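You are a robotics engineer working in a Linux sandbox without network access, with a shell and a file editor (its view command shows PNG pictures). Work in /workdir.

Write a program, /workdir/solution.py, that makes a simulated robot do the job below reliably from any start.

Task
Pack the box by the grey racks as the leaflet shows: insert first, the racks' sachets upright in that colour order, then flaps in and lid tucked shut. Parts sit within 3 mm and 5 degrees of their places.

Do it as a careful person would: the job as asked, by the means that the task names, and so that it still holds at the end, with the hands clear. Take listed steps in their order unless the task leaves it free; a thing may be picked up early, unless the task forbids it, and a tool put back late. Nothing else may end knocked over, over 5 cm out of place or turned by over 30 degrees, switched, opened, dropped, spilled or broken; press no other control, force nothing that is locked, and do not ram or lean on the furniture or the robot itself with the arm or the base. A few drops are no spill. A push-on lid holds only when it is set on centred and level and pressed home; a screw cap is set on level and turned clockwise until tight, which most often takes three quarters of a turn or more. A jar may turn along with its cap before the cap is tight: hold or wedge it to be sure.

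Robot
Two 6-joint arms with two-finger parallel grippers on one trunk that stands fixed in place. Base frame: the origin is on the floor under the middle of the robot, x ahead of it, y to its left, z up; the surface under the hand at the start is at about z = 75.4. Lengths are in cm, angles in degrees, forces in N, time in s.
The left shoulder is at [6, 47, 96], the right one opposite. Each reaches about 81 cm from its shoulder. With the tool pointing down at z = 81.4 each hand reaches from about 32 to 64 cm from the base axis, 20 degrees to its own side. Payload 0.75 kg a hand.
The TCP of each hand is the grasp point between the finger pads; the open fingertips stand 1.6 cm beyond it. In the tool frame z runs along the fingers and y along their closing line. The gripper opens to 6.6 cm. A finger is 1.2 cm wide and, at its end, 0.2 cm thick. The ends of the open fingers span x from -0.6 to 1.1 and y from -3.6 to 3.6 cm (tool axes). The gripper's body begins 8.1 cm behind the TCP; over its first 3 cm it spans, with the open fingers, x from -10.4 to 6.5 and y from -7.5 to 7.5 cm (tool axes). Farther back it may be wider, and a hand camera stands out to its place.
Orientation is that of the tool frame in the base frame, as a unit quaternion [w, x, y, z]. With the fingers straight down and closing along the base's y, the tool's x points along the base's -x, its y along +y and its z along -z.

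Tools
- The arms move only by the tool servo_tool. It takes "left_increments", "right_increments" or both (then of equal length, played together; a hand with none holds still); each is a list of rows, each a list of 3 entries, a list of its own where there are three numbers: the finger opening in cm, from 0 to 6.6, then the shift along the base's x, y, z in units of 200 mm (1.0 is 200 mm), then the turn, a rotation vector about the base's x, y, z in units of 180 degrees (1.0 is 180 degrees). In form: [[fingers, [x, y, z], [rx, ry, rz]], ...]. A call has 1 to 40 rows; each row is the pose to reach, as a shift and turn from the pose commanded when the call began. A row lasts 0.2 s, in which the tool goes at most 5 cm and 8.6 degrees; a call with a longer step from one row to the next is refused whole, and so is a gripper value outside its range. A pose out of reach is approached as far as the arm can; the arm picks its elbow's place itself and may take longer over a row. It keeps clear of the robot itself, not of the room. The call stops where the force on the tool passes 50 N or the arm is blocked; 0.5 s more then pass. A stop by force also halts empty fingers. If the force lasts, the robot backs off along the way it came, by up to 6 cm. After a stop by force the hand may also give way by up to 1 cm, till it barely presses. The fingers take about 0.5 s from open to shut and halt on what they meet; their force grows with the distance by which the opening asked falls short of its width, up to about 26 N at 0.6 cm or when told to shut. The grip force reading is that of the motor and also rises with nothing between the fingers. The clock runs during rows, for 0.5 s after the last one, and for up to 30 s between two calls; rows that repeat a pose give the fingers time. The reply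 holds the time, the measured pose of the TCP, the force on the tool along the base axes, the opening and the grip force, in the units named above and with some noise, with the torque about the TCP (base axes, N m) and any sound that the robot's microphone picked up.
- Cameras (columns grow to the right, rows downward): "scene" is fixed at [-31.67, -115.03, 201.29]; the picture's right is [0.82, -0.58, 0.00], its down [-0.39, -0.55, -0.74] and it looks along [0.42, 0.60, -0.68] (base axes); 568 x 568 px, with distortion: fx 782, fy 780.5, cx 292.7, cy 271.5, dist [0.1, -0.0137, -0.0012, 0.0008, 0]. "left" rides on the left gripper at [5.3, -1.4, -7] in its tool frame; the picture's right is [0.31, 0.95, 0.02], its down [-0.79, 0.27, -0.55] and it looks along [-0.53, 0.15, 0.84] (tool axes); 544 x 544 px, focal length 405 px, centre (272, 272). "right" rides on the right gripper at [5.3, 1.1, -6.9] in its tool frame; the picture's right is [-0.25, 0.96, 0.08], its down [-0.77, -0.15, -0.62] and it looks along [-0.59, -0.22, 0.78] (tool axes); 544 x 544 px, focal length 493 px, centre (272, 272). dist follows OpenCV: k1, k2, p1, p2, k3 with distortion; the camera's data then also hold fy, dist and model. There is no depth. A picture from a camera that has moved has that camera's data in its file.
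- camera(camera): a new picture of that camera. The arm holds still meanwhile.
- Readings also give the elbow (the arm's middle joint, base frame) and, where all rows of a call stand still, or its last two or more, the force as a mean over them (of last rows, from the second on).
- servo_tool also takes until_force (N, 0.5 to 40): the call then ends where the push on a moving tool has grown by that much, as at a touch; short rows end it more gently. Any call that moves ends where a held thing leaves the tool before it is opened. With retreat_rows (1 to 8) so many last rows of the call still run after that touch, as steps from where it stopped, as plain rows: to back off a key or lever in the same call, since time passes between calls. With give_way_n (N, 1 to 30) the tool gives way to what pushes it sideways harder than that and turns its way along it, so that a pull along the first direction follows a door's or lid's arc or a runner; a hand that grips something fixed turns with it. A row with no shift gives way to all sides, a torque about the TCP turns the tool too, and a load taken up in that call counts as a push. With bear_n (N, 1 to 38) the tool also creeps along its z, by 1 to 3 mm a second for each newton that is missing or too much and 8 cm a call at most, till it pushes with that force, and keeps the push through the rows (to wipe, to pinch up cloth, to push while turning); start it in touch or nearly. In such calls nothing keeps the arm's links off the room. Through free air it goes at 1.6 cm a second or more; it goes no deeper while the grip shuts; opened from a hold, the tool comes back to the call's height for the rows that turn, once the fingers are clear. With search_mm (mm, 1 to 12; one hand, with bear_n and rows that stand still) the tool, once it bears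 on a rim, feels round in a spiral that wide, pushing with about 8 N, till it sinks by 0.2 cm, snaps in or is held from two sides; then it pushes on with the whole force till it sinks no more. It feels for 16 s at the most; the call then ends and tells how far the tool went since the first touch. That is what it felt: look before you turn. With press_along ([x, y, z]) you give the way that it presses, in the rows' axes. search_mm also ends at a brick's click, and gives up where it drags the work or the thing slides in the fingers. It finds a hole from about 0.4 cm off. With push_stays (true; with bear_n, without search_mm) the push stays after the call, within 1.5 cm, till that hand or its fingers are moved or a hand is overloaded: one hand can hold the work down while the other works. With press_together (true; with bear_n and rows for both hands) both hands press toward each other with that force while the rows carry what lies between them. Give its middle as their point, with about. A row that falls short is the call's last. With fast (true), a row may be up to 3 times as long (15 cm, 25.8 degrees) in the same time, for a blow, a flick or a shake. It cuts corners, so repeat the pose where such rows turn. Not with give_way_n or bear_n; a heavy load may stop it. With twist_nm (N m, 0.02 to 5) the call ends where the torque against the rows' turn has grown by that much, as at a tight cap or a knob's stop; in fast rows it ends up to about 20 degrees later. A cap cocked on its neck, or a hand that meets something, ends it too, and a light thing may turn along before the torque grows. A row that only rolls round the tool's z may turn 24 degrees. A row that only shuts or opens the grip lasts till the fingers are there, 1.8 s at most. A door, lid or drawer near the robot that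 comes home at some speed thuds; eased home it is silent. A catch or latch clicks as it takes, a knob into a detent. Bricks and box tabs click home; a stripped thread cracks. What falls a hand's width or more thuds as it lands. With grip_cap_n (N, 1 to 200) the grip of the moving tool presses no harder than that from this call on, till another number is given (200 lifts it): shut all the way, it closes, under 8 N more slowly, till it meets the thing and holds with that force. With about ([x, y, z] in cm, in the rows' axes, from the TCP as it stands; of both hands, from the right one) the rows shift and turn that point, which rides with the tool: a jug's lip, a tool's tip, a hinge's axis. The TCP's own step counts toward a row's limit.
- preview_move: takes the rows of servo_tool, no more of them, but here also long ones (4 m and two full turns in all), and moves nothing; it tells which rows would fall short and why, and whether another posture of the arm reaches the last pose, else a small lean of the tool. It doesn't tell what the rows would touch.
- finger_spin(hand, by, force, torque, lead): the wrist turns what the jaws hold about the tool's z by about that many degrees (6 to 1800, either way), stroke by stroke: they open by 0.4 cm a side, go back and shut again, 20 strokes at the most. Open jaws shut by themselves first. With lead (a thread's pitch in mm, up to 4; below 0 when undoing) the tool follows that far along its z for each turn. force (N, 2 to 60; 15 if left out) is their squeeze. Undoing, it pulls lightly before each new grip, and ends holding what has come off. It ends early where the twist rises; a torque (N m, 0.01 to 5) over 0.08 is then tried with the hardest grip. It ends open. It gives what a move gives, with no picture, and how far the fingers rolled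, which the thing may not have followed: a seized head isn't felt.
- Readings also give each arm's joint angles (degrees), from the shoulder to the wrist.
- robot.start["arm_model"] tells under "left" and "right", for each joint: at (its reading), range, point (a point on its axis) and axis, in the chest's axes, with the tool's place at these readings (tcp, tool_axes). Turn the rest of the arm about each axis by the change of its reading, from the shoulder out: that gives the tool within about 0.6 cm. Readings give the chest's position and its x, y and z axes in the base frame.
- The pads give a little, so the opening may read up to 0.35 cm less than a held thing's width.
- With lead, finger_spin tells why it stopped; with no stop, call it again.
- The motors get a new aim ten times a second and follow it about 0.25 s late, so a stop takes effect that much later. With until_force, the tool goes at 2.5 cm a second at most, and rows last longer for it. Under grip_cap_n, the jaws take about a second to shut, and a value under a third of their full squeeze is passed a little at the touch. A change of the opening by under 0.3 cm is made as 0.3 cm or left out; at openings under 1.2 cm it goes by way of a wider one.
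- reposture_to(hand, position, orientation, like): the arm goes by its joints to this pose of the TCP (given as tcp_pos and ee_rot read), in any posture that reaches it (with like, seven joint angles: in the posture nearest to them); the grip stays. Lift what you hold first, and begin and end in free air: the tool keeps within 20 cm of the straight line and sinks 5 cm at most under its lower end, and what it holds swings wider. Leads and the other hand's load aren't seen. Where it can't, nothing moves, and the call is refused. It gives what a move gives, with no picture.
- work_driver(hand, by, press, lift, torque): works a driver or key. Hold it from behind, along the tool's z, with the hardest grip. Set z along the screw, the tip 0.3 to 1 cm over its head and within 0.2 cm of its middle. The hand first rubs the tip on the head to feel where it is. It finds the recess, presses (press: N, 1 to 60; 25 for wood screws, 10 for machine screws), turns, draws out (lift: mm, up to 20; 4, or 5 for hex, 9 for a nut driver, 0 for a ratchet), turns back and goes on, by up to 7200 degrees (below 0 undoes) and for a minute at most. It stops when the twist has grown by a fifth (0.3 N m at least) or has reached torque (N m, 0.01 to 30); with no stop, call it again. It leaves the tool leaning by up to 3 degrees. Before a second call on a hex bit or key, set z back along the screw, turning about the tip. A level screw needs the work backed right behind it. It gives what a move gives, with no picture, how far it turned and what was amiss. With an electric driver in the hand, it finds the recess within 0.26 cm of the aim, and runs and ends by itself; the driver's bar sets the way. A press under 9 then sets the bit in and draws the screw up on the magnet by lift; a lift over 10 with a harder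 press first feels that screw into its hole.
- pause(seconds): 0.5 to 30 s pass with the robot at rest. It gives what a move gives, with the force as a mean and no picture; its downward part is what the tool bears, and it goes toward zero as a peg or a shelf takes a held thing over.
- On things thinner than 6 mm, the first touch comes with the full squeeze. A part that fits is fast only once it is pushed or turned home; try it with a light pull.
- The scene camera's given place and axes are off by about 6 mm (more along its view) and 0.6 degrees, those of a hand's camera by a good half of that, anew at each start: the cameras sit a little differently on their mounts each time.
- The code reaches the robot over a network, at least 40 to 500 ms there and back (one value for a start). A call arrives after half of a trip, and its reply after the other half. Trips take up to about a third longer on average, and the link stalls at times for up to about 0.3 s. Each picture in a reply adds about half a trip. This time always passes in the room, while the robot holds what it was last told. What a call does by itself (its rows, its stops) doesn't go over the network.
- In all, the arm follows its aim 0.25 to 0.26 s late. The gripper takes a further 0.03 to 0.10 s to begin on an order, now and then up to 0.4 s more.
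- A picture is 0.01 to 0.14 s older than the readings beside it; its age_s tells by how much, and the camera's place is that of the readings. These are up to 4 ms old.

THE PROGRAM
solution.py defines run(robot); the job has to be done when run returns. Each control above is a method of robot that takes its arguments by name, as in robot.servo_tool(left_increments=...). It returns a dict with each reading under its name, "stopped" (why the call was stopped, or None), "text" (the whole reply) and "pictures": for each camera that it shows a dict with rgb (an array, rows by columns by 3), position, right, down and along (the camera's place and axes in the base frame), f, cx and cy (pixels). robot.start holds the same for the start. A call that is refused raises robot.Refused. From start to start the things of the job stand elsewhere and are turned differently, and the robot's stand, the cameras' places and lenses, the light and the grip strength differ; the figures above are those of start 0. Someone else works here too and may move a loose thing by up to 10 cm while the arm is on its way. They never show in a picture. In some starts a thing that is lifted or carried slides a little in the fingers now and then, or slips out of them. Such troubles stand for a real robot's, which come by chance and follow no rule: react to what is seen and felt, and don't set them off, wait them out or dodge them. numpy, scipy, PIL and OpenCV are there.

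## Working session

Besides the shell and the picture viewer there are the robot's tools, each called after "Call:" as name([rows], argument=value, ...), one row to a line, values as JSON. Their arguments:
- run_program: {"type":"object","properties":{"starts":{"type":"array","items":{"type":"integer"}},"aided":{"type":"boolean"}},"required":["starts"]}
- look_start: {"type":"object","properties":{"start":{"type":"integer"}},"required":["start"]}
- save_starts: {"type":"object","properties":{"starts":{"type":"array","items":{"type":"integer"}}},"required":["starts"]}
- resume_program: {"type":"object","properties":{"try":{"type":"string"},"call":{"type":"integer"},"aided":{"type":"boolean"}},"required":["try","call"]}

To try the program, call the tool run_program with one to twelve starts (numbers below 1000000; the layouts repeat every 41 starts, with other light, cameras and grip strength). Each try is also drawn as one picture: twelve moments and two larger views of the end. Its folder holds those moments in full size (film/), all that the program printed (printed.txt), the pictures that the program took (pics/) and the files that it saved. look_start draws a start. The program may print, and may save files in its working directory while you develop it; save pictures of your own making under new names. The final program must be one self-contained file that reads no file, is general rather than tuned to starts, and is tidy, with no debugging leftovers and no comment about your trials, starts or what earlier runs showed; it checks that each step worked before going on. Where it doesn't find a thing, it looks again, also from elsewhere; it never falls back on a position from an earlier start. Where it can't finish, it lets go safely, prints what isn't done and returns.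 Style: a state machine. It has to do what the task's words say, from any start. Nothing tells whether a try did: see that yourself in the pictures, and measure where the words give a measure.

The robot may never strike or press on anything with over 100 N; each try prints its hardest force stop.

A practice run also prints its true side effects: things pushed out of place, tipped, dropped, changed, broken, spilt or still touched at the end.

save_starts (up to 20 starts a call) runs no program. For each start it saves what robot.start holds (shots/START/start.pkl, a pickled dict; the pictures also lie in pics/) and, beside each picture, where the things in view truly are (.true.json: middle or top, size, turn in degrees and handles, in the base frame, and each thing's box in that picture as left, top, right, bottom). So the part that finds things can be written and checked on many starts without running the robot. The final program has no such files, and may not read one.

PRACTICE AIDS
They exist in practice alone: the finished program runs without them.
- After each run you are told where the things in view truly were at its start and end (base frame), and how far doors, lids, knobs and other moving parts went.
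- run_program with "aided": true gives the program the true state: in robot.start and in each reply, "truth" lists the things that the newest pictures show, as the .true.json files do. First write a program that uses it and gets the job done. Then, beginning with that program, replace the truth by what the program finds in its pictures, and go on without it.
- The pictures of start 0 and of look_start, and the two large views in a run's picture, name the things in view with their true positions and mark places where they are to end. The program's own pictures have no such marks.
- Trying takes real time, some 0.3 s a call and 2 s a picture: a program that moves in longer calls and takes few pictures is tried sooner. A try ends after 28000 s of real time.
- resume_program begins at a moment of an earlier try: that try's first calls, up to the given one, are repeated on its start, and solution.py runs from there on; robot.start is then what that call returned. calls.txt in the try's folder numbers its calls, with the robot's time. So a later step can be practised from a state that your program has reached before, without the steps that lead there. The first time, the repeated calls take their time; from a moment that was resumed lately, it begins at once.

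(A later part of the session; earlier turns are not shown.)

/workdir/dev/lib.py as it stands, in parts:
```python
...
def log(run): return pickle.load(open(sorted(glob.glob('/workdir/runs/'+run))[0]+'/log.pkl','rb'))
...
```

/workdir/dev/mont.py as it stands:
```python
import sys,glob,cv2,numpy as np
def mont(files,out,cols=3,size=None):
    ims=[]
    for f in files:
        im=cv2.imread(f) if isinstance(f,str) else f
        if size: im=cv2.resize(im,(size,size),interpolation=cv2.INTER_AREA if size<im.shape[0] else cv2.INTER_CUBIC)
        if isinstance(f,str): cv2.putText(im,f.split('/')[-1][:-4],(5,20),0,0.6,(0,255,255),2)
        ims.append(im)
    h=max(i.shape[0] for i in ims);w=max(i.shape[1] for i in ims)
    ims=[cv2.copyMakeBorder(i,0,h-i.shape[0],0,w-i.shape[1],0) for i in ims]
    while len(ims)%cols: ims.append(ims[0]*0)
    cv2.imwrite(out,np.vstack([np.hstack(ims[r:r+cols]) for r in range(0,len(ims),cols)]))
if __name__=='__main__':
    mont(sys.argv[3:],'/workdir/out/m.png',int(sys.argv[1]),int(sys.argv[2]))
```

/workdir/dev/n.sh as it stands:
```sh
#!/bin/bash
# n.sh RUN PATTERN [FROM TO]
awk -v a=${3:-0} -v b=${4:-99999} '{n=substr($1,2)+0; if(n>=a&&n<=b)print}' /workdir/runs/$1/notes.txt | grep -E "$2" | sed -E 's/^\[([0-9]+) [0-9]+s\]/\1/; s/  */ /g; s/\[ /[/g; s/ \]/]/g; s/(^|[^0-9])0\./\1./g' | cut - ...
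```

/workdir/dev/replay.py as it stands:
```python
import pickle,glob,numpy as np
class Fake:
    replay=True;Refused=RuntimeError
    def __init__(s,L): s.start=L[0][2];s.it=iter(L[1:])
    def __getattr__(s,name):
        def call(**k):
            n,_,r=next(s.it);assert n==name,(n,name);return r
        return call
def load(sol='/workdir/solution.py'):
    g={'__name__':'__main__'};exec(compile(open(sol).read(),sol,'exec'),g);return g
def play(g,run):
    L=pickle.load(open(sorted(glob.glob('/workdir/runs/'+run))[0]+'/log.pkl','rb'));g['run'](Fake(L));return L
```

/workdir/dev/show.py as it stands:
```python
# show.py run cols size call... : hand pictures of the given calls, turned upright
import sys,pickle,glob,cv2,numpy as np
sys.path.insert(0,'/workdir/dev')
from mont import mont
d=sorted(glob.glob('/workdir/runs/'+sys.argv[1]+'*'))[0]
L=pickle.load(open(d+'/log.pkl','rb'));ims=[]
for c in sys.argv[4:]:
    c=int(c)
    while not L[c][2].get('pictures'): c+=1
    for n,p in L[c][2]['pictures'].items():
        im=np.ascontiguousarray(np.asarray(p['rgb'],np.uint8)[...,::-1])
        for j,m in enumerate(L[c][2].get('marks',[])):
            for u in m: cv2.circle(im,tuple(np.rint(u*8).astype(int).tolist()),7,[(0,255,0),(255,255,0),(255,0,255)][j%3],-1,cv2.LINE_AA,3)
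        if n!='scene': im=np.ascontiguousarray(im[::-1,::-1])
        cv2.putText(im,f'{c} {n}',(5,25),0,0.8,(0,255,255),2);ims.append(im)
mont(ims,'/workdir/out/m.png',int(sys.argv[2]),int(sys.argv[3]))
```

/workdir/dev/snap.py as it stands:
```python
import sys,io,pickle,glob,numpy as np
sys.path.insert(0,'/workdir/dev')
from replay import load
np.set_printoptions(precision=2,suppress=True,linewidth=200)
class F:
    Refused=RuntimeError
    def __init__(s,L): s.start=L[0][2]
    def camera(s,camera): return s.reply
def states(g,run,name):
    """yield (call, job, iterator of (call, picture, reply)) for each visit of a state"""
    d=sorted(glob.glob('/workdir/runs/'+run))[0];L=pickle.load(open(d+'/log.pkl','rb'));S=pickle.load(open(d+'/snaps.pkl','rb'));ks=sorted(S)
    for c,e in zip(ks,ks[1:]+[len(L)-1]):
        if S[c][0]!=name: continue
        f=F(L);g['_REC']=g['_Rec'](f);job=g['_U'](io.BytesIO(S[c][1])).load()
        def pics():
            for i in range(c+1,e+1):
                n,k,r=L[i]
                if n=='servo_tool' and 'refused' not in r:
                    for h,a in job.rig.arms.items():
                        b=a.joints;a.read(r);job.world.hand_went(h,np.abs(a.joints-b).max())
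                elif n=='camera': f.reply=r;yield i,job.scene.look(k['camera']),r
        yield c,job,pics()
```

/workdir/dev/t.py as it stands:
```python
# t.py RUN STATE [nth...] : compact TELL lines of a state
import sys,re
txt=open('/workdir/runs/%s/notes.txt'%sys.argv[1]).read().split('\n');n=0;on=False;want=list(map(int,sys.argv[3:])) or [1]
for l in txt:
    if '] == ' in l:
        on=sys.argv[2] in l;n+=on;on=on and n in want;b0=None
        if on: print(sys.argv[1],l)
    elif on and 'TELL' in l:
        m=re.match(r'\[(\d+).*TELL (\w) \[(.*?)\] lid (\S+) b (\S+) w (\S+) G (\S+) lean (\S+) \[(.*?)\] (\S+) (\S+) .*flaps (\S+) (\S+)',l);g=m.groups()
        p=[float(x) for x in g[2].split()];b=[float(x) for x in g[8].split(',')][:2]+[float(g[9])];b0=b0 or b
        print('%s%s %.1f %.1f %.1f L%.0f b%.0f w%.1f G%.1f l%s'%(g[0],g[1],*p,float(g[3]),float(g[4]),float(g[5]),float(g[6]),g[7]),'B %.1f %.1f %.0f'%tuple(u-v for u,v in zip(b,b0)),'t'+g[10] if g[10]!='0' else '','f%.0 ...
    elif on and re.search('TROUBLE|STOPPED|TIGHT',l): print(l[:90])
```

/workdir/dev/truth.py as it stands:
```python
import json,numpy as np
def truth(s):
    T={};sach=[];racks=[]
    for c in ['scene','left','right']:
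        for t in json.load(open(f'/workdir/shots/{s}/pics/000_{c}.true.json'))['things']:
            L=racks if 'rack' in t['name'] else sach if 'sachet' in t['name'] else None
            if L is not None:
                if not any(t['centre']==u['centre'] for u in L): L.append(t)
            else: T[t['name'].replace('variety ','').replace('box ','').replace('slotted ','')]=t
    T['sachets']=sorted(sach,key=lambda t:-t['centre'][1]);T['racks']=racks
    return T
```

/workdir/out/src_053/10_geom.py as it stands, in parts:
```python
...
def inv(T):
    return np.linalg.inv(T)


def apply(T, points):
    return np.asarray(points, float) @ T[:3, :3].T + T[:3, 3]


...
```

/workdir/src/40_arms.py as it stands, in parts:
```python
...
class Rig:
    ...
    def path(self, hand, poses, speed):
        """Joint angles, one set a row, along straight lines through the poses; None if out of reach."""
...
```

Call:
run_program(starts=[82,86,90], aided=true)

```text
start 82: the program ran to its end; ended at 571 s after 343 calls; force stops 0; side effects: none; picture: runs/054_start82/film.png
truly, at the start (base frame, cm): variety box middle [42.1, -5.0, 78.7], turned -96.0 degrees; slotted insert middle [48.4, 19.1, 76.7], turned 73.0 degrees; orange sachet middle [34.6, 16.8, 79.1]; orange sachet middle [32.5, -28.4, 79.1]; lemon sachet middle [35.6, 19.8, 79.1]; lemon sachet middle [31.4, -31.3, 79.1]; apple sachet middle [34.8, -22.6, 79.1]; apple sachet middle [33.7, -25.5, 79.1]; berry sachet middle [37.6, 25.7, 79.1]; berry sachet middle [35.9, -19.7, 79.1]; grape sachet middle [33.6, 13.9, 79.1]; grape sachet middle [37.5, 22.4, 79.1]; variety box left dust flap middle [43.1, 2.5, 83.1], turned to 118.0 degrees (shut 0.0, open 150.0); variety box right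 dust flap middle [41.5, -12.6, 83.1], turned to 118.0 degrees (shut 0.0, open 150.0); variety box tuck flap middle [51.3, -6.0, 92.4], turned to 62.0 degrees (shut 10.0, open 80.0); variety box lid middle [49.4, -5.8, 86.8], turned to 115.0 degrees (shut 0.0, open 115.0)
truly, at the end (base frame, cm): variety box middle [35.9, 2.4, 78.7], turned -93.0 degrees; slotted insert middle [35.9, 2.5, 76.9], turned 87.0 degrees; orange sachet middle [36.1, 8.1, 78.7]; orange sachet middle [36.0, 7.0, 78.7]; lemon sachet middle [36.1, 5.8, 78.7]; lemon sachet middle [36.1, 4.6, 78.7]; apple sachet middle [35.9, 3.4, 78.7]; apple sachet middle [35.7, 0.1, 79.0]; berry sachet middle [35.9, -19.7, 79.1]; grape sachet middle [33.6, 13.9, 79.1]; grape sachet middle [37.5, 22.4, 79.1]; sachet rack middle [33.7, -25.5, 76.8], turned -111.0 degrees; leaflet middle [48.4, -34.2, 89.1], turned -90.0 degrees; variety box left dust flap middle [36.6, 9.9, 83.1], turned to 118.0 degrees (shut 0.0, open 150.0); sachet rack middle [35.6, 19.8, 76.8], turned -109.0 degrees; variety box right dust flap middle [35.8, -5.2, 83.1], turned to 118.0 degrees (shut 0.0, open 150.0)
truly, parts that move: variety box left dust flap turns from 0 (shut) to 150 (open) degrees: 118 at the start, 118 to 118 on the way, 118 at the end; variety box right dust flap turns from 0 (shut) to 150 (open) degrees: 118 at the start, 118 to 118 on the way, 118 at the end; variety box tuck flap turns from 10 (shut) to 80 (open) degrees: 62 at the start, 62 to 62 on the way, 62 at the end; variety box lid turns from 0 (shut) to 115 (open) degrees: 115 at the start, 115 to 122.2 on the way, 122.2 at the end; rear open box tuck flap turns from 10 (shut) to 80 (open) degrees: 62 at the start, 62 to 62 on the way, 62 at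 the end
set_sachet: the box can't be seen
set_sachet: the box can't be seen
check_sachet: the box can't be seen
check_sachet: the box can't be seen
check_sachet: the box can't be seen
check_sachet: the box can't be seen
seek_sachet: a green sachet is neither in its slot nor in its rack
Not done: 5 of 10 sachets aren't packed; the lid isn't tucked shut.

start 86: the program ran to its end; ended at 808 s after 470 calls; force stops 0; side effects: none; picture: runs/054_start86/film.png
truly, at the start (base frame, cm): variety box middle [51.4, 3.2, 77.8], turned -66.0 degrees; slotted insert middle [61.7, 22.5, 75.9], turned -82.0 degrees; orange sachet middle [45.3, 19.4, 78.3]; orange sachet middle [46.3, -14.4, 78.3]; lemon sachet middle [49.4, 27.4, 78.3]; lemon sachet middle [48.7, -19.9, 78.3]; apple sachet middle [44.0, 16.7, 78.3]; apple sachet middle [49.9, -22.6, 78.3]; berry sachet middle [46.7, 22.0, 78.3]; berry sachet middle [45.1, -11.6, 78.3]; grape sachet middle [47.8, 24.9, 78.3]; grape sachet middle [47.5, -17.1, 78.3]; sachet rack middle [47.5, -17.1, 76.0], turned -67.0 degrees; variety box left dust flap middle [48.6, 10.0, 82.1], turned to 118.0 degrees (shut 0.0, open 150.0); variety box right dust flap middle [54.6, -3.4, 82.1], turned to 118.0 degrees (shut 0.0, open 150.0); variety box tuck flap middle [59.6, 6.9, 91.0], turned to 62.0 degrees (shut 10.0, open 80.0)
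truly, at the end (base frame, cm): variety box middle [47.2, 3.4, 77.8], turned -79.0 degrees; orange sachet middle [46.1, 9.0, 77.8]; orange sachet middle [46.5, 7.6, 77.8]; lemon sachet middle [46.7, 6.5, 77.8]; lemon sachet middle [47.0, 5.2, 77.8]; apple sachet middle [47.1, 4.1, 77.8]; apple sachet middle [47.3, 2.6, 77.8]; berry sachet middle [47.5, 1.6, 77.8]; berry sachet middle [47.8, 0.2, 77.8]; grape sachet middle [47.8, 25.0, 78.1]; grape sachet middle [47.6, -17.3, 78.3]; sachet rack middle [46.7, 22.0, 76.0], turned -117.0 degrees; variety box left dust flap middle [46.1, 10.6, 82.1], turned to 118.8 degrees (shut 0.0, open 150.0); variety box tuck flap middle [56.2, 5.1, 91.0], turned to 62.0 degrees (shut 10.0, open 80.0); variety box lid middle [54.3, 4.8, 85.7], turned to 115.7 degrees (shut 0.0, open 115.0); marker cap middle [71.2, 15.8, 75.5], turned 16.0 degrees
truly, parts that move: variety box left dust flap turns from 0 (shut) to 150 (open) degrees: 118 at the start, 118 to 118.8 on the way, 118.8 at the end; variety box right dust flap turns from 0 (shut) to 150 (open) degrees: 118 at the start, 118 to 118 on the way, 118 at the end; variety box tuck flap turns from 10 (shut) to 80 (open) degrees: 62 at the start, 62 to 62 on the way, 62 at the end; variety box lid turns from 0 (shut) to 115 (open) degrees: 115 at the start, 115 to 115.7 on the way, 115.7 at the end; rear open box tuck flap turns from 10 (shut) to 80 (open) degrees: 62 at the start, 62 to 62 on the way, 62 at the end
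set_sachet: a place is out of the left hand's reach
set_sachet: the left hand finds no way
set_sachet: the left hand finds no way
set_sachet: the left hand finds no way
set_sachet: the left hand finds no way
set_sachet: the left hand finds no way
Not done: 2 of 10 sachets aren't packed; the lid isn't tucked shut.

start 90: the program ran to its end; ended at 817 s after 448 calls; force stops 0; side effects: none; picture: runs/054_start90/film.png
truly, at the start (base frame, cm): variety box middle [43.2, -3.2, 78.6], turned -101.0 degrees; slotted insert middle [49.3, 19.0, 76.6], turned -92.0 degrees; orange sachet middle [37.4, 15.5, 79.1]; orange sachet middle [36.3, 18.7, 79.1]; lemon sachet middle [34.5, -18.6, 79.1]; lemon sachet middle [36.6, 12.5, 79.1]; apple sachet middle [37.9, 24.9, 79.1]; apple sachet middle [34.7, -24.8, 79.1]; berry sachet middle [35.9, 22.0, 79.1]; berry sachet middle [34.6, -21.7, 79.1]; grape sachet middle [34.8, -27.9, 79.1]; grape sachet middle [34.9, -31.1, 79.1]; variety box right dust flap middle [42.0, -10.8, 83.0], turned to 118.0 degrees (shut 0.0, open 150.0); variety box tuck flap middle [52.4, -4.9, 92.3], turned to 62.0 degrees (shut 10.0, open 80.0); variety box lid middle [50.5, -4.6, 86.8], turned to 115.0 degrees (shut 0.0, open 115.0); variety box left dust flap middle [44.8, 4.2, 83.0], turned to 118.0 degrees (shut 0.0, open 150.0)
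truly, at the end (base frame, cm): variety box middle [41.2, -0.4, 78.6], turned -92.0 degrees; slotted insert middle [41.1, -0.4, 76.8], turned -92.0 degrees; orange sachet middle [41.4, 4.0, 78.6]; orange sachet middle [41.5, 5.3, 78.6]; lemon sachet middle [41.2, 1.4, 78.6]; lemon sachet middle [41.3, 2.7, 78.6]; apple sachet middle [41.1, 0.2, 78.6]; apple sachet middle [41.1, -1.1, 78.6]; berry sachet middle [41.1, -2.4, 78.6]; berry sachet middle [41.0, -3.7, 78.6]; grape sachet middle [40.9, -4.8, 78.6]; grape sachet middle [41.1, -6.3, 78.6]; sachet rack middle [34.7, -24.8, 76.7], turned -88.0 degrees; sachet rack middle [36.7, 18.7, 76.7], turned -97.0 degrees; leaflet middle [51.6, -34.9, 90.6], turned -92.0 degrees; variety box left dust flap middle [41.7, 5.4, 81.9], turned to 0.9 degrees (shut 0.0, open 150.0)
truly, parts that move: variety box right dust flap turns from 0 (shut) to 150 (open) degrees: 118 at the start, -0 to 118 on the way, 0.9 at the end; variety box tuck flap turns from 10 (shut) to 80 (open) degrees: 62 at the start, 3.4 to 71.4 on the way, 9.9 at the end; variety box lid turns from 0 (shut) to 115 (open) degrees: 115 at the start, -0 to 115.7 on the way, -0 at the end; variety box left dust flap turns from 0 (shut) to 150 (open) degrees: 118 at the start, -0 to 118.9 on the way, 0.9 at the end
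set_sachet: the box can't be seen
The box is packed and shut.
```

```bash
cd /workdir; for r in runs/054*; do cp solution.py $r/; done; for s in 82 86 90; do echo; W=170 dev/n.sh 054_start$s "TROUBLE|STOPPED|TIGHT|TOP|SACHETS|plan|search box"; done; python3 dev/t.py 054_start90 tuck_lid
```

```text
14 search box .86
16 search box .80
23 search box .81
35 plan right [36. 1.] -.00
108 TOP 0 [-.22 -.32] q [.48 .57 .23] true [. -.05 3.32 -5.75] ins [.04 -.04]
137 TOP 1 [-. -.14] q [.62 .42 .11] true [-.08 -.07 3.32 -5.24] ins [.07 -.07]
165 TOP 2 [-.1 -.2] q [.59 .63 .32] true [.05 -.09 3.32 -4.76] ins [.05 -.06]
193 TOP 3 [. -.24] q [.74 .41 .07] true [.07 -.11 3.32 -6.7] ins [.03 -.09]
223 TOP 4 [. .02] q [.42 .35 .11] true [-.01 -.04 3.32 nan] ins [. -.08]
254 search box .64
254 TROUBLE the box can't be seen
266 search box .62
266 TROUBLE the box can't be seen
289 search box .64
289 TROUBLE the box can't be seen
294 search box .76
297 search box .62
297 TROUBLE the box can't be seen
305 search box .59
305 TROUBLE the box can't be seen
313 search box .62
313 TROUBLE the box can't be seen
323 TOP 5 [-. .65] q [.47 .1 .09] true [nan nan nan nan] ins [. -.08]
341 TROUBLE a green sachet is neither in its slot nor in its rack

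28 search box .65
31 search box .88
33 search box .88
52 plan left [47. 3.] 10.00
129 TOP 0 [-.16 -.24] q [.51 .56 .23] true [.03 -.05 3.21 -4.62] ins [.06 -.04]
166 TOP 1 [.47 -.36] q [.61 .57 .21] true [-.4 -.16 3.21 -8.22] ins [.15 .09]
198 TOP 1 [-.51 -.24] q [.59 .63 .22] true [.11 -.04 3.21 nan] ins [.19 -.03]
226 TOP 2 [-.1 -.28] q [.73 .71 .28] true [.06 -.12 3.21 -6.75] ins [.15 -.04]
257 TOP 3 [.04 -.3] q [.69 .61 .23] true [.13 -.12 3.21 -8.13] ins [.2 -.04]
286 TOP 4 [-. -.18] q [.58 .51 .08] true [.1 -.11 3.21 -4.13] ins [.18 -.03]
317 TOP 5 [-.02 -.3] q [.49 .64 .27] true [-.05 -.17 3.21 -7.06] ins [.21 -.03]
346 TOP 6 [-.2 -.08] q [.37 .36 .17] true [-.05 .04 3.21 nan] ins [.22 -.03]
380 TOP 7 [-.45 -.1] q [.44 .55 .27] true [.1 -.08 3.21 nan] ins [.23 -.05]
405 TOP 7 [.02 -.28] q [.47 .58 .35] true [-.02 -.16 3.21 -6.67] ins [.23 -.04]
423 TROUBLE a place is out of the left hand's reach
430 TROUBLE the left hand finds no way
437 TROUBLE the left hand finds no way
444 TROUBLE the left hand finds no way
451 TROUBLE the left hand finds no way
458 TROUBLE the left hand finds no way

14 search box .83
16 search box .83
23 search box .84
35 plan right [42. -1.] -5.00
109 TOP 0 [.06 -.32] q [.69 .7 .25] true [.01 -.06 3.35 -6.67] ins [-.03 -.01]
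139 TOP 1 [-.08 -.3] q [.74 .74 .26] true [-.08 -.08 3.35 -6.71] ins [-.07 -.05]
169 TOP 2 [-.04 -.24] q [.81 .77 .31] true [-.06 -.1 3.35 -6.16] ins [-.05 -.06]
197 TOP 3 [.04 -.3] q [.76 .69 .29] true [-.15 -.13 3.35 -6.2] ins [.09 -.06]
225 TOP 4 [-.12 -.34] q [.54 .65 .22] true [-.14 -.05 3.35 -6.71] ins [-.04 -.06]
253 TOP 5 [. -.34] q [.58 .35 .09] true [-.13 -.06 3.35 -7.18] ins [-.02 -.06]
282 TOP 6 [-.02 -.4] q [.57 .76 .26] true [-.02 -.07 3.35 -7.57] ins [-.02 -.07]
310 TOP 7 [. -.3] q [.74 .27 .07] true [-.1 -.1 3.35 -6.24] ins [-.01 -.09]
338 TOP 8 [-. -.34] q [.26 .21 .06] true [-.19 -.12 3.35 -6.16] ins [.01 -.1]
355 search box .59
355 TROUBLE the box can't be seen
379 TOP 9 [-. -.26] q [.24 .17 .01] true [.12 -.02 3.35 -5.22] ins [.02 -.08]
382 SACHETS 0(.01 -.06 -7) 1(.01 .03 -5) 2(-.06 -.10 -7) 3(-.06 -.02 -6) 4(-.04 -.04 -6) 5(-.03 -.05 -4) 6(-.02 -.07 -6) 7(-.00 -.09 -6) 8(-.11 .08 2) 9(.12 -.02 -5) ins 
392 SACHETS 0(.11 -.16 -7) 1(.01 -.08 -4) 2(-.07 -.11 -7) 3(-.06 -.13 -6) 4(-.04 -.14 -7) 5(-.04 -.06 -3) 6(-.02 -.18 -7) 7(-.01 -.10 -5) 8(-.11 .07 2) 9(.12 -.12 -5) ins
413 SACHETS 0(.11 -.16 -6) 1(-.01 -.08 -4) 2(-.02 -.10 -6) 3(-.03 -.12 -6) 4(-.03 -.14 -6) 5(-.05 -.06 -3) 6(.05 -.17 -7) 7(-.07 -.09 -6) 8(-.09 .09 2) 9(.11 -.11 -5) ins
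438 SACHETS 0(.10 -.08 -6) 1(.05 -.09 -6) 2(-.01 -.11 -7) 3(-.06 -.13 -6) 4(-.12 -.14 -6) 5(-.08 -.06 -4) 6(-.03 -.17 -6) 7(-.08 -.09 -5) 8(-.14 -.00 2) 9(.11 -.11 -5) in
446 SACHETS 0(.10 -.08 -6) 1(.05 -.09 -5) 2(-.01 -.11 -7) 3(-.06 -.13 -6) 4(-.12 -.04 -6) 5(-.08 -.06 -4) 6(-.03 -.07 -6) 7(-.08 -.09 -6) 8(-.15 .10 2) 9(.11 -.11 -6) ins
054_start90 [413 745s] == tuck_lid
419l 6.6 0.8 6.0 L27 b37 w0.0 G10.2 l0 B 0.0 0.0 0  
420r -7.5 1.3 8.7 L13 b37 w4.6 G0.1 l6 B -0.1 0.0 0  
422r -6.4 1.4 8.3 L12 b37 w4.6 G0.0 l6 B -0.1 0.0 0  
423r -4.6 1.7 8.3 L19 b85 w4.6 G1.2 l12 B 0.0 0.0 0  
424l 6.6 0.8 6.0 L19 b87 w0.0 G10.2 l0 B 0.0 0.0 0  
425r -4.2 1.6 8.2 L20 b95 w4.6 G0.6 l12 B 0.0 0.0 0  
426r -4.4 1.6 7.9 L13 b97 w4.6 G1.4 l8 B 0.0 0.0 0  
427r -4.4 1.6 7.6 L10 b94 w4.6 G1.0 l7 B 0.0 0.0 0  
428r -4.4 1.6 7.6 L10 b94 w4.7 G1.6 l7 B 0.0 0.0 0  
429r -4.4 1.6 7.5 L10 b95 w4.7 G1.4 l7 B 0.0 0.0 0  
430r -4.4 1.6 7.5 L10 b95 w4.7 G1.2 l7 B 0.1 0.0 0  
431r -4.5 1.4 6.9 L0 b90 w4.6 G0.7 l3 B 0.1 0.0 0  
432r -7.0 1.1 11.7 L-0 b90 w4.6 G0.0 l6 B -0.1 0.0 1  
433l 9.6 9.9 11.0 L-0 b90 w0.0 G10.5 l0 B -0.1 0.0 1  
```

```bash
cd /workdir && python3 - <<'E'
import sys;sys.path.insert(0,'dev')
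from lib import *
L=log('054_start90');print([t for t in L[382][2]['truth'] if 'sachet' in t['name'] and 'rack' not in t['name']][:2])
E
W=150 dev/n.sh 054_start82 "measure|search|held|HANG|TRACE|==" 238 292; python3 dev/show.py 054_start82 4 380 254 266 278 280 289 297 321 323
```

```text
[{'name': 'orange sachet', 'centre': [41.9, 3.8, 78.6], 'corners': [[37.2, 4.0, 81.6], [46.5, 3.2, 81.6], [46.5, 3.7, 75.6], [37.2, 4.5, 75.6]], 'top_z': 81.6}, {'name': 'orange sachet', 'centre': [42.0, 5.0, 78.6], 'corners': [[37.4, 5.0, 81.6], [46.7, 4.3, 81.6], [46.7, 5.0, 75.6], [37.4, 5.7, 75.6]], 'top_z': 81.6}]
239 measure box left .81 232 [.01 .03 -.02 -.01 -.04 .1] -> [36.13 .89 -.6] z 75.46 k 1.003
239 held .51 .56 [-.36 -.06 -.05 -.38 1.38 -6.91]
239 HANG [.63 -.3 -.07] bot [] top [-.81 -1.03 -.51]
241 HANG [.63 1.18 .76] bot [2.02] top [-.79 .55]
243 TRACE low ctl [.02 -.28 .01] roll 5 true [] prev [-.72 nan] [35.8, 1.2, 78.7] -92.00 0
243 == release_sachet 5 right
246 TRACE test ctl [-.16 -.15 2.17] roll 5 true [.21 .25 6.82 nan] prev [.46 18.9] [35.8, 1.2, 78.7] -92.00 0
248 == set_sachet 5 right
252 measure box left .76 284 [.03 .49 -.11 .46 -.05 .01] -> [36.14 .94 -.66] z 75.45 k 1.004
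252 held .56 .68 [.03 -.27 .22 11.4 -1.93 4.28]
252 HANG [.18 -. .27] bot [1.27 2.25] top [-1.04 -.74]
254 measure box left FAIL -> [36.14 .94 -.66] z 75.45 k 1.004
254 search box .64
254 == recover 5 right
259 measure box left .79 379 [-.23 .58 .01 -.14 .12 -.5] -> [35.95 1.48 -1.2] z 75.45 k 1.004
260 == place_box 5 right
260 == set_sachet 5 right
264 measure box left .80 294 [.04 .02 .02 .21 .2 .08] -> [35.99 1.48 -1.17] z 75.46 k 1.003
264 held .67 .67 [.08 -.11 -.29 4.81 -.81 1.85]
264 HANG [-.08 .53 .35] bot [1.68 2.35] top [-.25]
266 measure box left FAIL -> [35.99 1.48 -1.17] z 75.46 k 1.003
266 search box .62
266 == recover 5 right
271 measure box left .76 350 [-.08 .07 .18 -.18 .03 .04] -> [35.91 1.57 -1.15] z 75.43 k 1.004
272 == place_box 5 right
272 == set_sachet 5 right
276 measure box left .81 296 [.14 -.06 .03 .07 .15 .08] -> [35.98 1.54 -1.15] z 75.43 k 1.004
276 held .67 .69 [-.04 -.13 -.1 4.31 -.16 .64]
276 HANG [-.07 .54 .39] bot [1.65 2.15] top [-.01]
278 measure box left .76 223 [.09 .06 -.02 -.07 -.28 .13] -> [35.98 1.56 -1.08] z 75.43 k 1.004
278 held .77 .79 [.02 . -.01 -.78 .52 .23]
278 HANG [-.1 .6 .42] bot [1.74 2.23] top [.]
280 HANG [-.06 .39 .41] bot [1.64 1.81] top [-.35]
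283 TRACE low ctl [.07 -.34 .55] roll -15 true [] prev [.26 13.11] [35.9, 2.4, 78.7] -93.00 0
283 == release_sachet 5 right
286 TRACE test ctl [-.01 -.07 2.66] roll -14 true [] prev [.26 11.13] [35.9, 2.4, 78.7] -93.00 0
287 == check_sachet 5 right
289 measure box right FAIL -> [35.98 1.56 -1.08] z 75.43 k 1.004
289 search box .64
289 == recover 5 right
```

View /workdir/out/m.png

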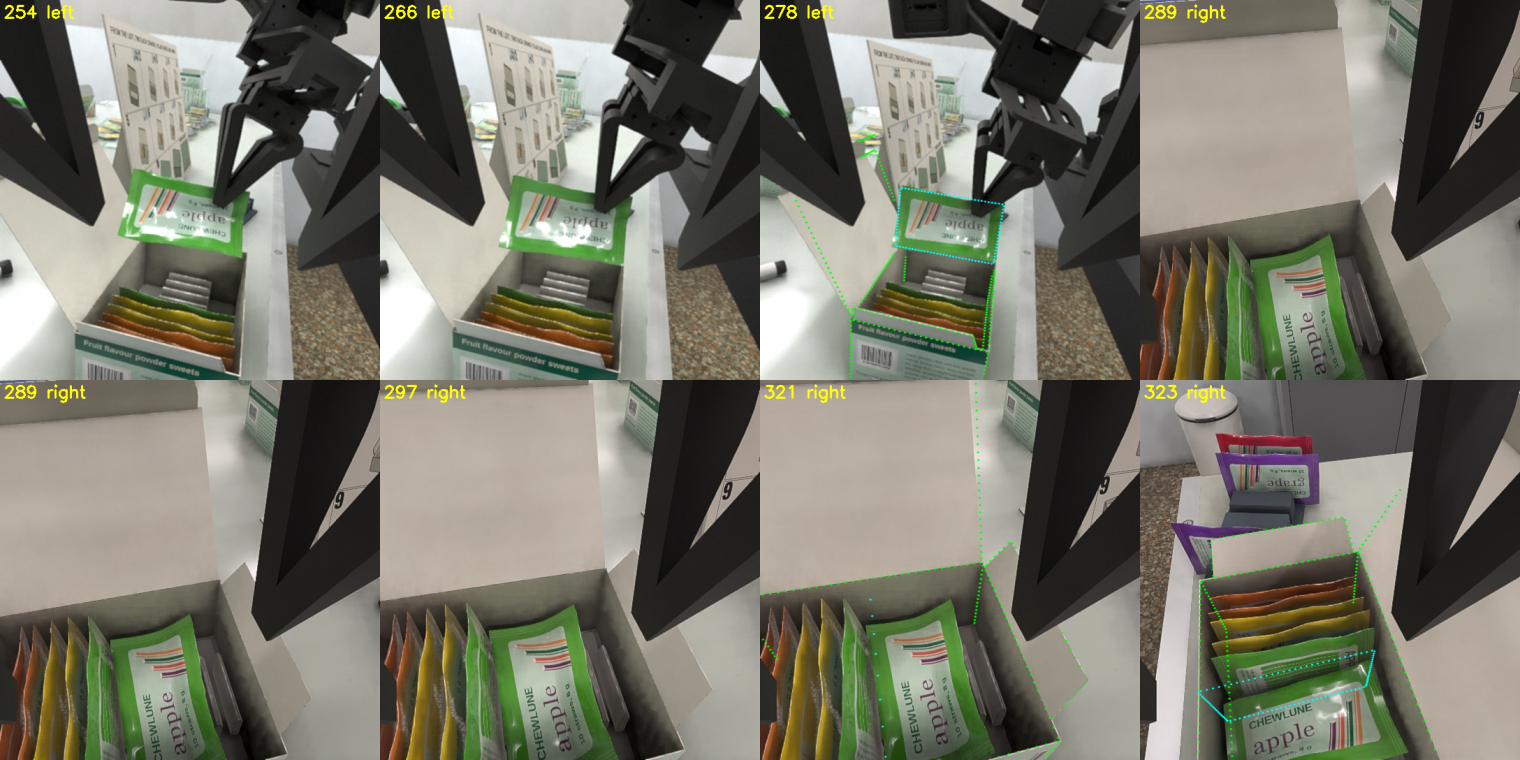

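```bash
cd /workdir && W=150 dev/n.sh 054_start82 "sight|settle|width|held|HANG" 223 243; python3 - <<'E'
import sys;sys.path.insert(0,'dev')
from lib import *
L=log('054_start82')
for i in range(227,249):
    r=L[i][2];t=[t for t in r.get('truth',[]) if t['name']=='apple sachet'];t=min(t,key=lambda t:t['centre'][1]-t['centre'][2]) if t else None
    if L[i][0]!='camera': print(i,r.get('right_gripper_width'),r.get('right_grip_force'),r.get('right_tcp_pos'),t and (t['centre'],t['corners']))
E
python3 dev/show.py 054_start82 4 400 225 227 237 239; grep -n -A42 "^def search_sachet" src/30_vision.py
```

```text
225 sight .42 [-2.4 -.14 . -. . -.]
227 sight .37 [. . . -. -. 2.]
230 settle r 0 [-.01 .03 .1]
231 pitch 20 width .16
236 settle r 0 [.02 .02 .23]
237 held .31 .46 [2.09 .01 .15 -2.18 -.04 -2.61]
237 HANG [.14 -.44 -.15] bot [] top [-.39 -1.68 -.09]
239 held .51 .56 [-.36 -.06 -.05 -.38 1.38 -6.91]
239 HANG [.63 -.3 -.07] bot [] top [-.81 -1.03 -.51]
241 settle r 0 [-.14 -.08 .03]
241 HANG [.63 1.18 .76] bot [2.02] top [-.79 .55]
242 settle r 0 [.17 -.18 .08]
243 settle r 1 [.02 -.03 -.05]
228 3.0 0.1 [31.8, -24.71, 86.31] ([33.7, -25.5, 79.1], [[29.3, -23.8, 76.2], [38.0, -27.2, 76.2], [38.0, -27.1, 82.1], [29.4, -23.7, 77.4]])
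229 1.92 0.0 [31.74, -24.69, 84.45] ([33.7, -25.5, 79.1], [[29.3, -23.8, 76.2], [38.0, -27.2, 76.2], [38.0, -27.1, 82.1], [29.4, -23.7, 77.4]])
230 1.92 0.2 [31.73, -24.6, 82.73] ([33.7, -25.5, 79.1], [[29.3, -23.8, 76.2], [38.0, -27.2, 76.2], [38.0, -27.1, 82.1], [29.4, -23.7, 77.4]])
231 0.16 12.2 [31.62, -24.62, 82.62] ([33.7, -25.4, 79.1], [[29.2, -24.1, 76.2], [37.9, -27.2, 82.1], [38.0, -27.0, 79.7], [29.3, -23.7, 80.9]])
232 0.16 11.3 [31.43, -24.78, 85.2] ([33.5, -25.2, 81.7], [[29.0, -24.1, 82.3], [37.9, -26.9, 84.6], [38.0, -26.2, 78.7], [29.1, -23.7, 78.8]])
233 0.16 11.8 [31.53, -24.58, 92.42] ([33.7, -24.9, 88.9], [[29.2, -23.9, 89.5], [38.1, -26.6, 91.8], [38.2, -25.9, 85.9], [29.3, -23.4, 86.0]])
234 0.16 11.3 [31.52, -24.57, 92.46] ([33.7, -24.9, 88.9], [[29.2, -23.9, 89.6], [38.1, -26.6, 91.8], [38.2, -25.9, 85.9], [29.3, -23.4, 86.0]])
235 0.16 11.4 [35.94, -0.91, 91.36] ([38.2, -1.1, 87.9], [[33.7, -0.8, 91.0], [42.5, -2.7, 90.8], [42.6, -2.4, 88.4], [33.6, -0.5, 89.8]])
236 0.16 11.7 [35.88, -0.65, 90.91] ([38.2, -0.8, 87.5], [[33.6, -0.5, 90.5], [42.5, -2.3, 90.4], [42.5, -2.1, 88.1], [33.6, -0.3, 89.3]])
238 0.16 11.5 [35.86, -0.64, 90.9] ([38.1, -0.8, 87.5], [[33.6, -0.5, 90.5], [42.4, -2.3, 90.4], [42.5, -2.1, 88.0], [33.6, -0.2, 89.3]])
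240 0.16 12.0 [33.97, -0.9, 86.7] ([36.3, 0.7, 83.9], [[31.8, 0.7, 80.6], [31.7, -1.1, 86.3], [40.8, 0.6, 87.1], [40.9, 3.0, 81.8]])
241 0.16 11.4 [34.01, -1.03, 84.98] ([36.4, 0.8, 82.6], [[31.8, 1.8, 79.7], [31.7, -1.2, 84.5], [40.8, 0.0, 85.7], [40.8, 3.8, 81.5]])
242 0.16 11.4 [34.33, -1.06, 81.98] ([36.3, 1.0, 80.7], [[31.5, 2.3, 79.6], [32.0, -1.2, 81.5], [40.4, -0.3, 83.6], [39.8, 4.5, 82.4]])
243 0.16 11.8 [34.16, -0.93, 81.85] ([36.2, 1.2, 80.6], [[31.2, 2.4, 79.6], [31.9, -1.1, 81.4], [40.6, -0.2, 83.1], [39.8, 4.6, 82.0]])
244 0.96 0.3 [34.12, -0.92, 81.77] ([36.1, 1.1, 80.7], [[31.2, 2.7, 79.7], [31.9, -1.5, 81.2], [40.7, -0.7, 82.9], [40.0, 4.5, 81.9]])
245 0.96 0.1 [34.0, -0.85, 83.86] ([36.1, 0.9, 82.1], [[31.3, 3.0, 81.2], [31.6, -1.3, 83.7], [40.8, -1.2, 83.8], [40.5, 3.9, 81.6]])
246 0.24 9.6 [33.97, -0.82, 84.03] ([36.0, 0.9, 82.2], [[31.2, 2.6, 80.8], [31.5, -1.0, 83.9], [40.6, -0.5, 84.6], [40.4, 4.1, 81.7]])
247 0.24 9.2 [34.02, -0.59, 87.11] ([36.1, 1.1, 84.9], [[31.3, 2.5, 83.0], [31.6, -0.7, 86.9], [40.8, -0.1, 87.5], [40.5, 3.9, 83.6]])
248 0.24 9.1 [34.11, -0.45, 91.71] ([36.2, 1.3, 89.5], [[31.4, 2.7, 87.7], [31.7, -0.6, 91.6], [40.8, 0.1, 92.1], [40.6, 4.1, 88.2]])
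259:def search_sachet(picture, hue, T, spans):
260-    """A sachet's pose near T and how clear it is, from the upper half of its coloured border."""
261-    sides = [(lattice(np.linspace(-4.4, 4.4, 23), 0, 0), (1, 0, 0), (0, 0, 1))]
262-    sides += [(lattice(end * SACHET_X, 0, -np.arange(0.3, 3.2, 0.3)), (0, 0, 1), (end, 0, 0)) for end in (1, -1)]
263-    tint, spans = picture.tint(hue), np.array(spans, float)
264-    for step, turn_step, margin in ((0.3, 4, 0.3), (0.08, 1, 0.14)):
265-        inner, outer = [], []
266-        for points, along, out in sides:
267-            across = unit(np.cross(along, points - inv(T)[:3, 3]))
268-            across *= np.sign(across @ out)[:, None]
269-            inner.append(points - margin * np.array(out))
270-            outer.append(points + margin * (np.array(out) + across * (1 - across @ out)[:, None]))
271-        image = cv2.GaussianBlur(tint, (0, 0), 0.3 * margin * picture.focal / norm(T[:3, 3]))
272-        score = patch_score(picture, [(image, np.vstack(inner), 1), (image, np.vstack(outer), -0.8)])
273-        changes, scores = scan(score, T, spans, step, turn_step)
274-        T, spans = nudged(T, changes[0]), np.minimum(spans, [0.32] * 3 + [3] * 3)
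275-    return T, scores[0]
276-
277-
278-def fit_sachet(picture, hue, expected, cov, start):
279-    """Fit a sachet's outline to those edges alone at which its colour ends."""
280-    toned = copy.copy(picture)
281-    toned.log = np.dstack([picture.tone(hue, start) * (-0.3 if inv(start)[1, 3] > 0 else 0.3)] * 3)
282-    return fit_shape(toned, SACHET, expected, cov, (12, 8, 5, 3, 2.5), start, darker=True)
283-
284-
285-def top_edge(picture, hue, T):
286-    """How far to the side of T a sachet's top edge lies, seen edge-on from above, and how clear it is."""
287-    image = cv2.GaussianBlur(picture.tint(hue), (0, 0), 0.05 * picture.focal / norm(T[:3, 3]))
288-    xs = np.linspace(-3.6, 4.2, 40)
289-    score = patch_score(picture, [(image, lattice(xs, [-0.06, 0.06], -0.2), 1), (image, lattice(xs, [-0.3, 0.3], -0.2), -0.7)])
290-    changes, scores = scan(score, T @ shift(y=-0.6), (0, 1.25, 0, 0, 0, 3), 0.02, 1)
291-    return changes[0][1] - 0.6, scores[0]
292-
293-
294-def side_edges(picture, hue, T):
295-    """How far along its length from T a sachet lies, by the upper part of its two ends, and how clear that is."""
296-    image = picture.tone(hue, T)
297-    inner, outer = (lattice(np.outer([1, -1], SACHET_X + side * np.array([0.05, 0.1, 0.15])).ravel(), 0,
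298-                            np.linspace(-1, -0.25, 10)) for side in (-1, 1))
299-    changes, scores = scan(patch_score(picture, [(image, inner, 1), (image, outer, -1)]), T, (0.55, 0, 0, 0, 0, 0), 0.02, 1)
300-    return changes[0][0], scores[0]
301-
```

View /workdir/out/m.png

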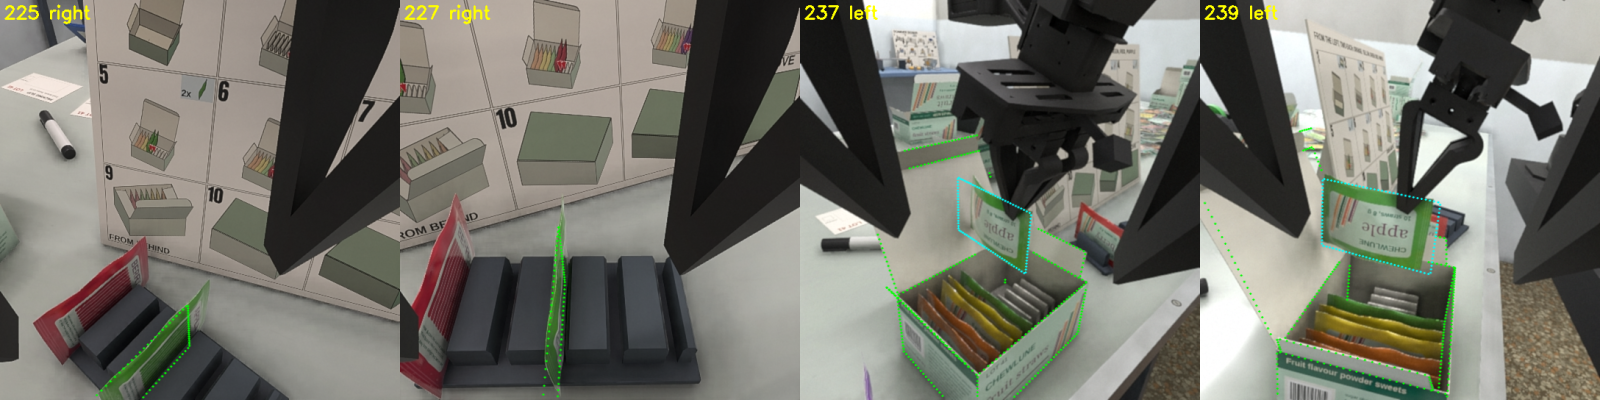

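```bash
cd /workdir && cat > dev/an22.py <<'E'
from snap import *
g=load();globals().update({k:v for k,v in g.items() if not k.startswith('__')})
for d in sorted(glob.glob('/workdir/runs/05[13]*')+glob.glob('/workdir/runs/045*')):
    S=pickle.load(open(d+'/snaps.pkl','rb'));g['_REC']=None
    job=g['_U'](io.BytesIO(S[sorted(S)[-1]][1])).load();o=[]
    for h,f in (('left',405),('right',493)):
        P=apply(inv(job.rig.arms[h].mount),[[.9,0,1.6],[.9,3.3,1.6],[.9,-3.3,1.6]]);o.append(np.rint(P[:,:2]/P[:,2:]*f).astype(int).ravel())
    print(d[-7:],*o)
E
cd dev; python3 an22.py; cd ..; python3 dev/show.py 054_start86 4 400 166 198 380 405; cp out/m.png out/m1.png; python3 dev/show.py 054_start90 4 400 338 355 377 379; python3 -c "
import cv2,numpy as np;cv2.imwrite('/workdir/out/m.png',np.vstack([cv2.imread('/workdir/out/m1.png'),cv2.imread('/workdir/out/m.png')]))"
```

```text
start14 [  53  -72  191  -25  -95 -122] [  50  -57  228  -84 -110  -32]
start18 [  -7  -72  119  -29 -153 -121] [ -57  -58  113  -84 -210  -35]
start26 [  18  -89  135  -57 -117 -125] [ -19  -83  160 -138 -184  -32]
start34 [  41  -94  172  -67 -100 -123] [ -25 -105  151 -140 -189  -72]
start36 [  15  -34  149   10 -132  -83] [ -14 -149  175 -185 -181 -117]
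_start4 [  -7  -34  116  -12 -148  -60] [ -34 -103  139 -154 -192  -56]
_start7 [   3  -99  134  -73 -137 -128] [  21 -102  207 -156 -139  -55]
_start8 [ -24  -98  101  -68 -166 -132] [ -28  -87  152 -116 -195  -60]
start41 [ -25  -96  100  -57 -171 -141] [ -55  -80  104 -135 -200  -31]
start45 [ -17 -109  122  -82 -172 -139] [ -31  -28  136  -66 -182    7]
start46 [  23  -12  143   14 -104  -41] [ -16  -20  152  -71 -165   26]
start49 [ -26 -113  104  -85 -178 -144] [  36 -125  224 -154 -127  -99]
start53 [ -29  -87   96  -58 -175 -120] [ -27 -123  150 -159 -182  -91]
start74 [   6  -85  133  -53 -139 -122] [  19 -101  199 -138 -140  -68]
start75 [   0  -58  130  -33 -148  -86] [ -31  -95  146 -125 -194  -67]
start80 [ -30  -64   90  -41 -165  -91] [ -14  -20  146  -72 -155   25]
tart100 [ 34 -54 151 -21 -94 -91] [ -25  -74  158 -113 -189  -39]
start82 [   3  -76  126  -50 -138 -106] [  55 -169  264 -234 -119 -114]
start85 [  -1  -88  124  -64 -139 -115] [ -25  -10  141  -57 -182   35]
start86 [  14  -92  161  -59 -151 -128] [ -58 -112  131 -156 -231  -72]
start89 [ -33  -53   83  -14 -165  -97] [   6  -52  185  -82 -154  -25]
start90 [   0 -117  132  -83 -149 -155] [  35  -27  197  -57 -109   -1]
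start94 [ -12  -72  123  -51 -168  -96] [  19  -89  193 -121 -134  -61]
start97 [ -13  -43  104   -7 -143  -83] [  16 -112  193 -164 -136  -66]
```

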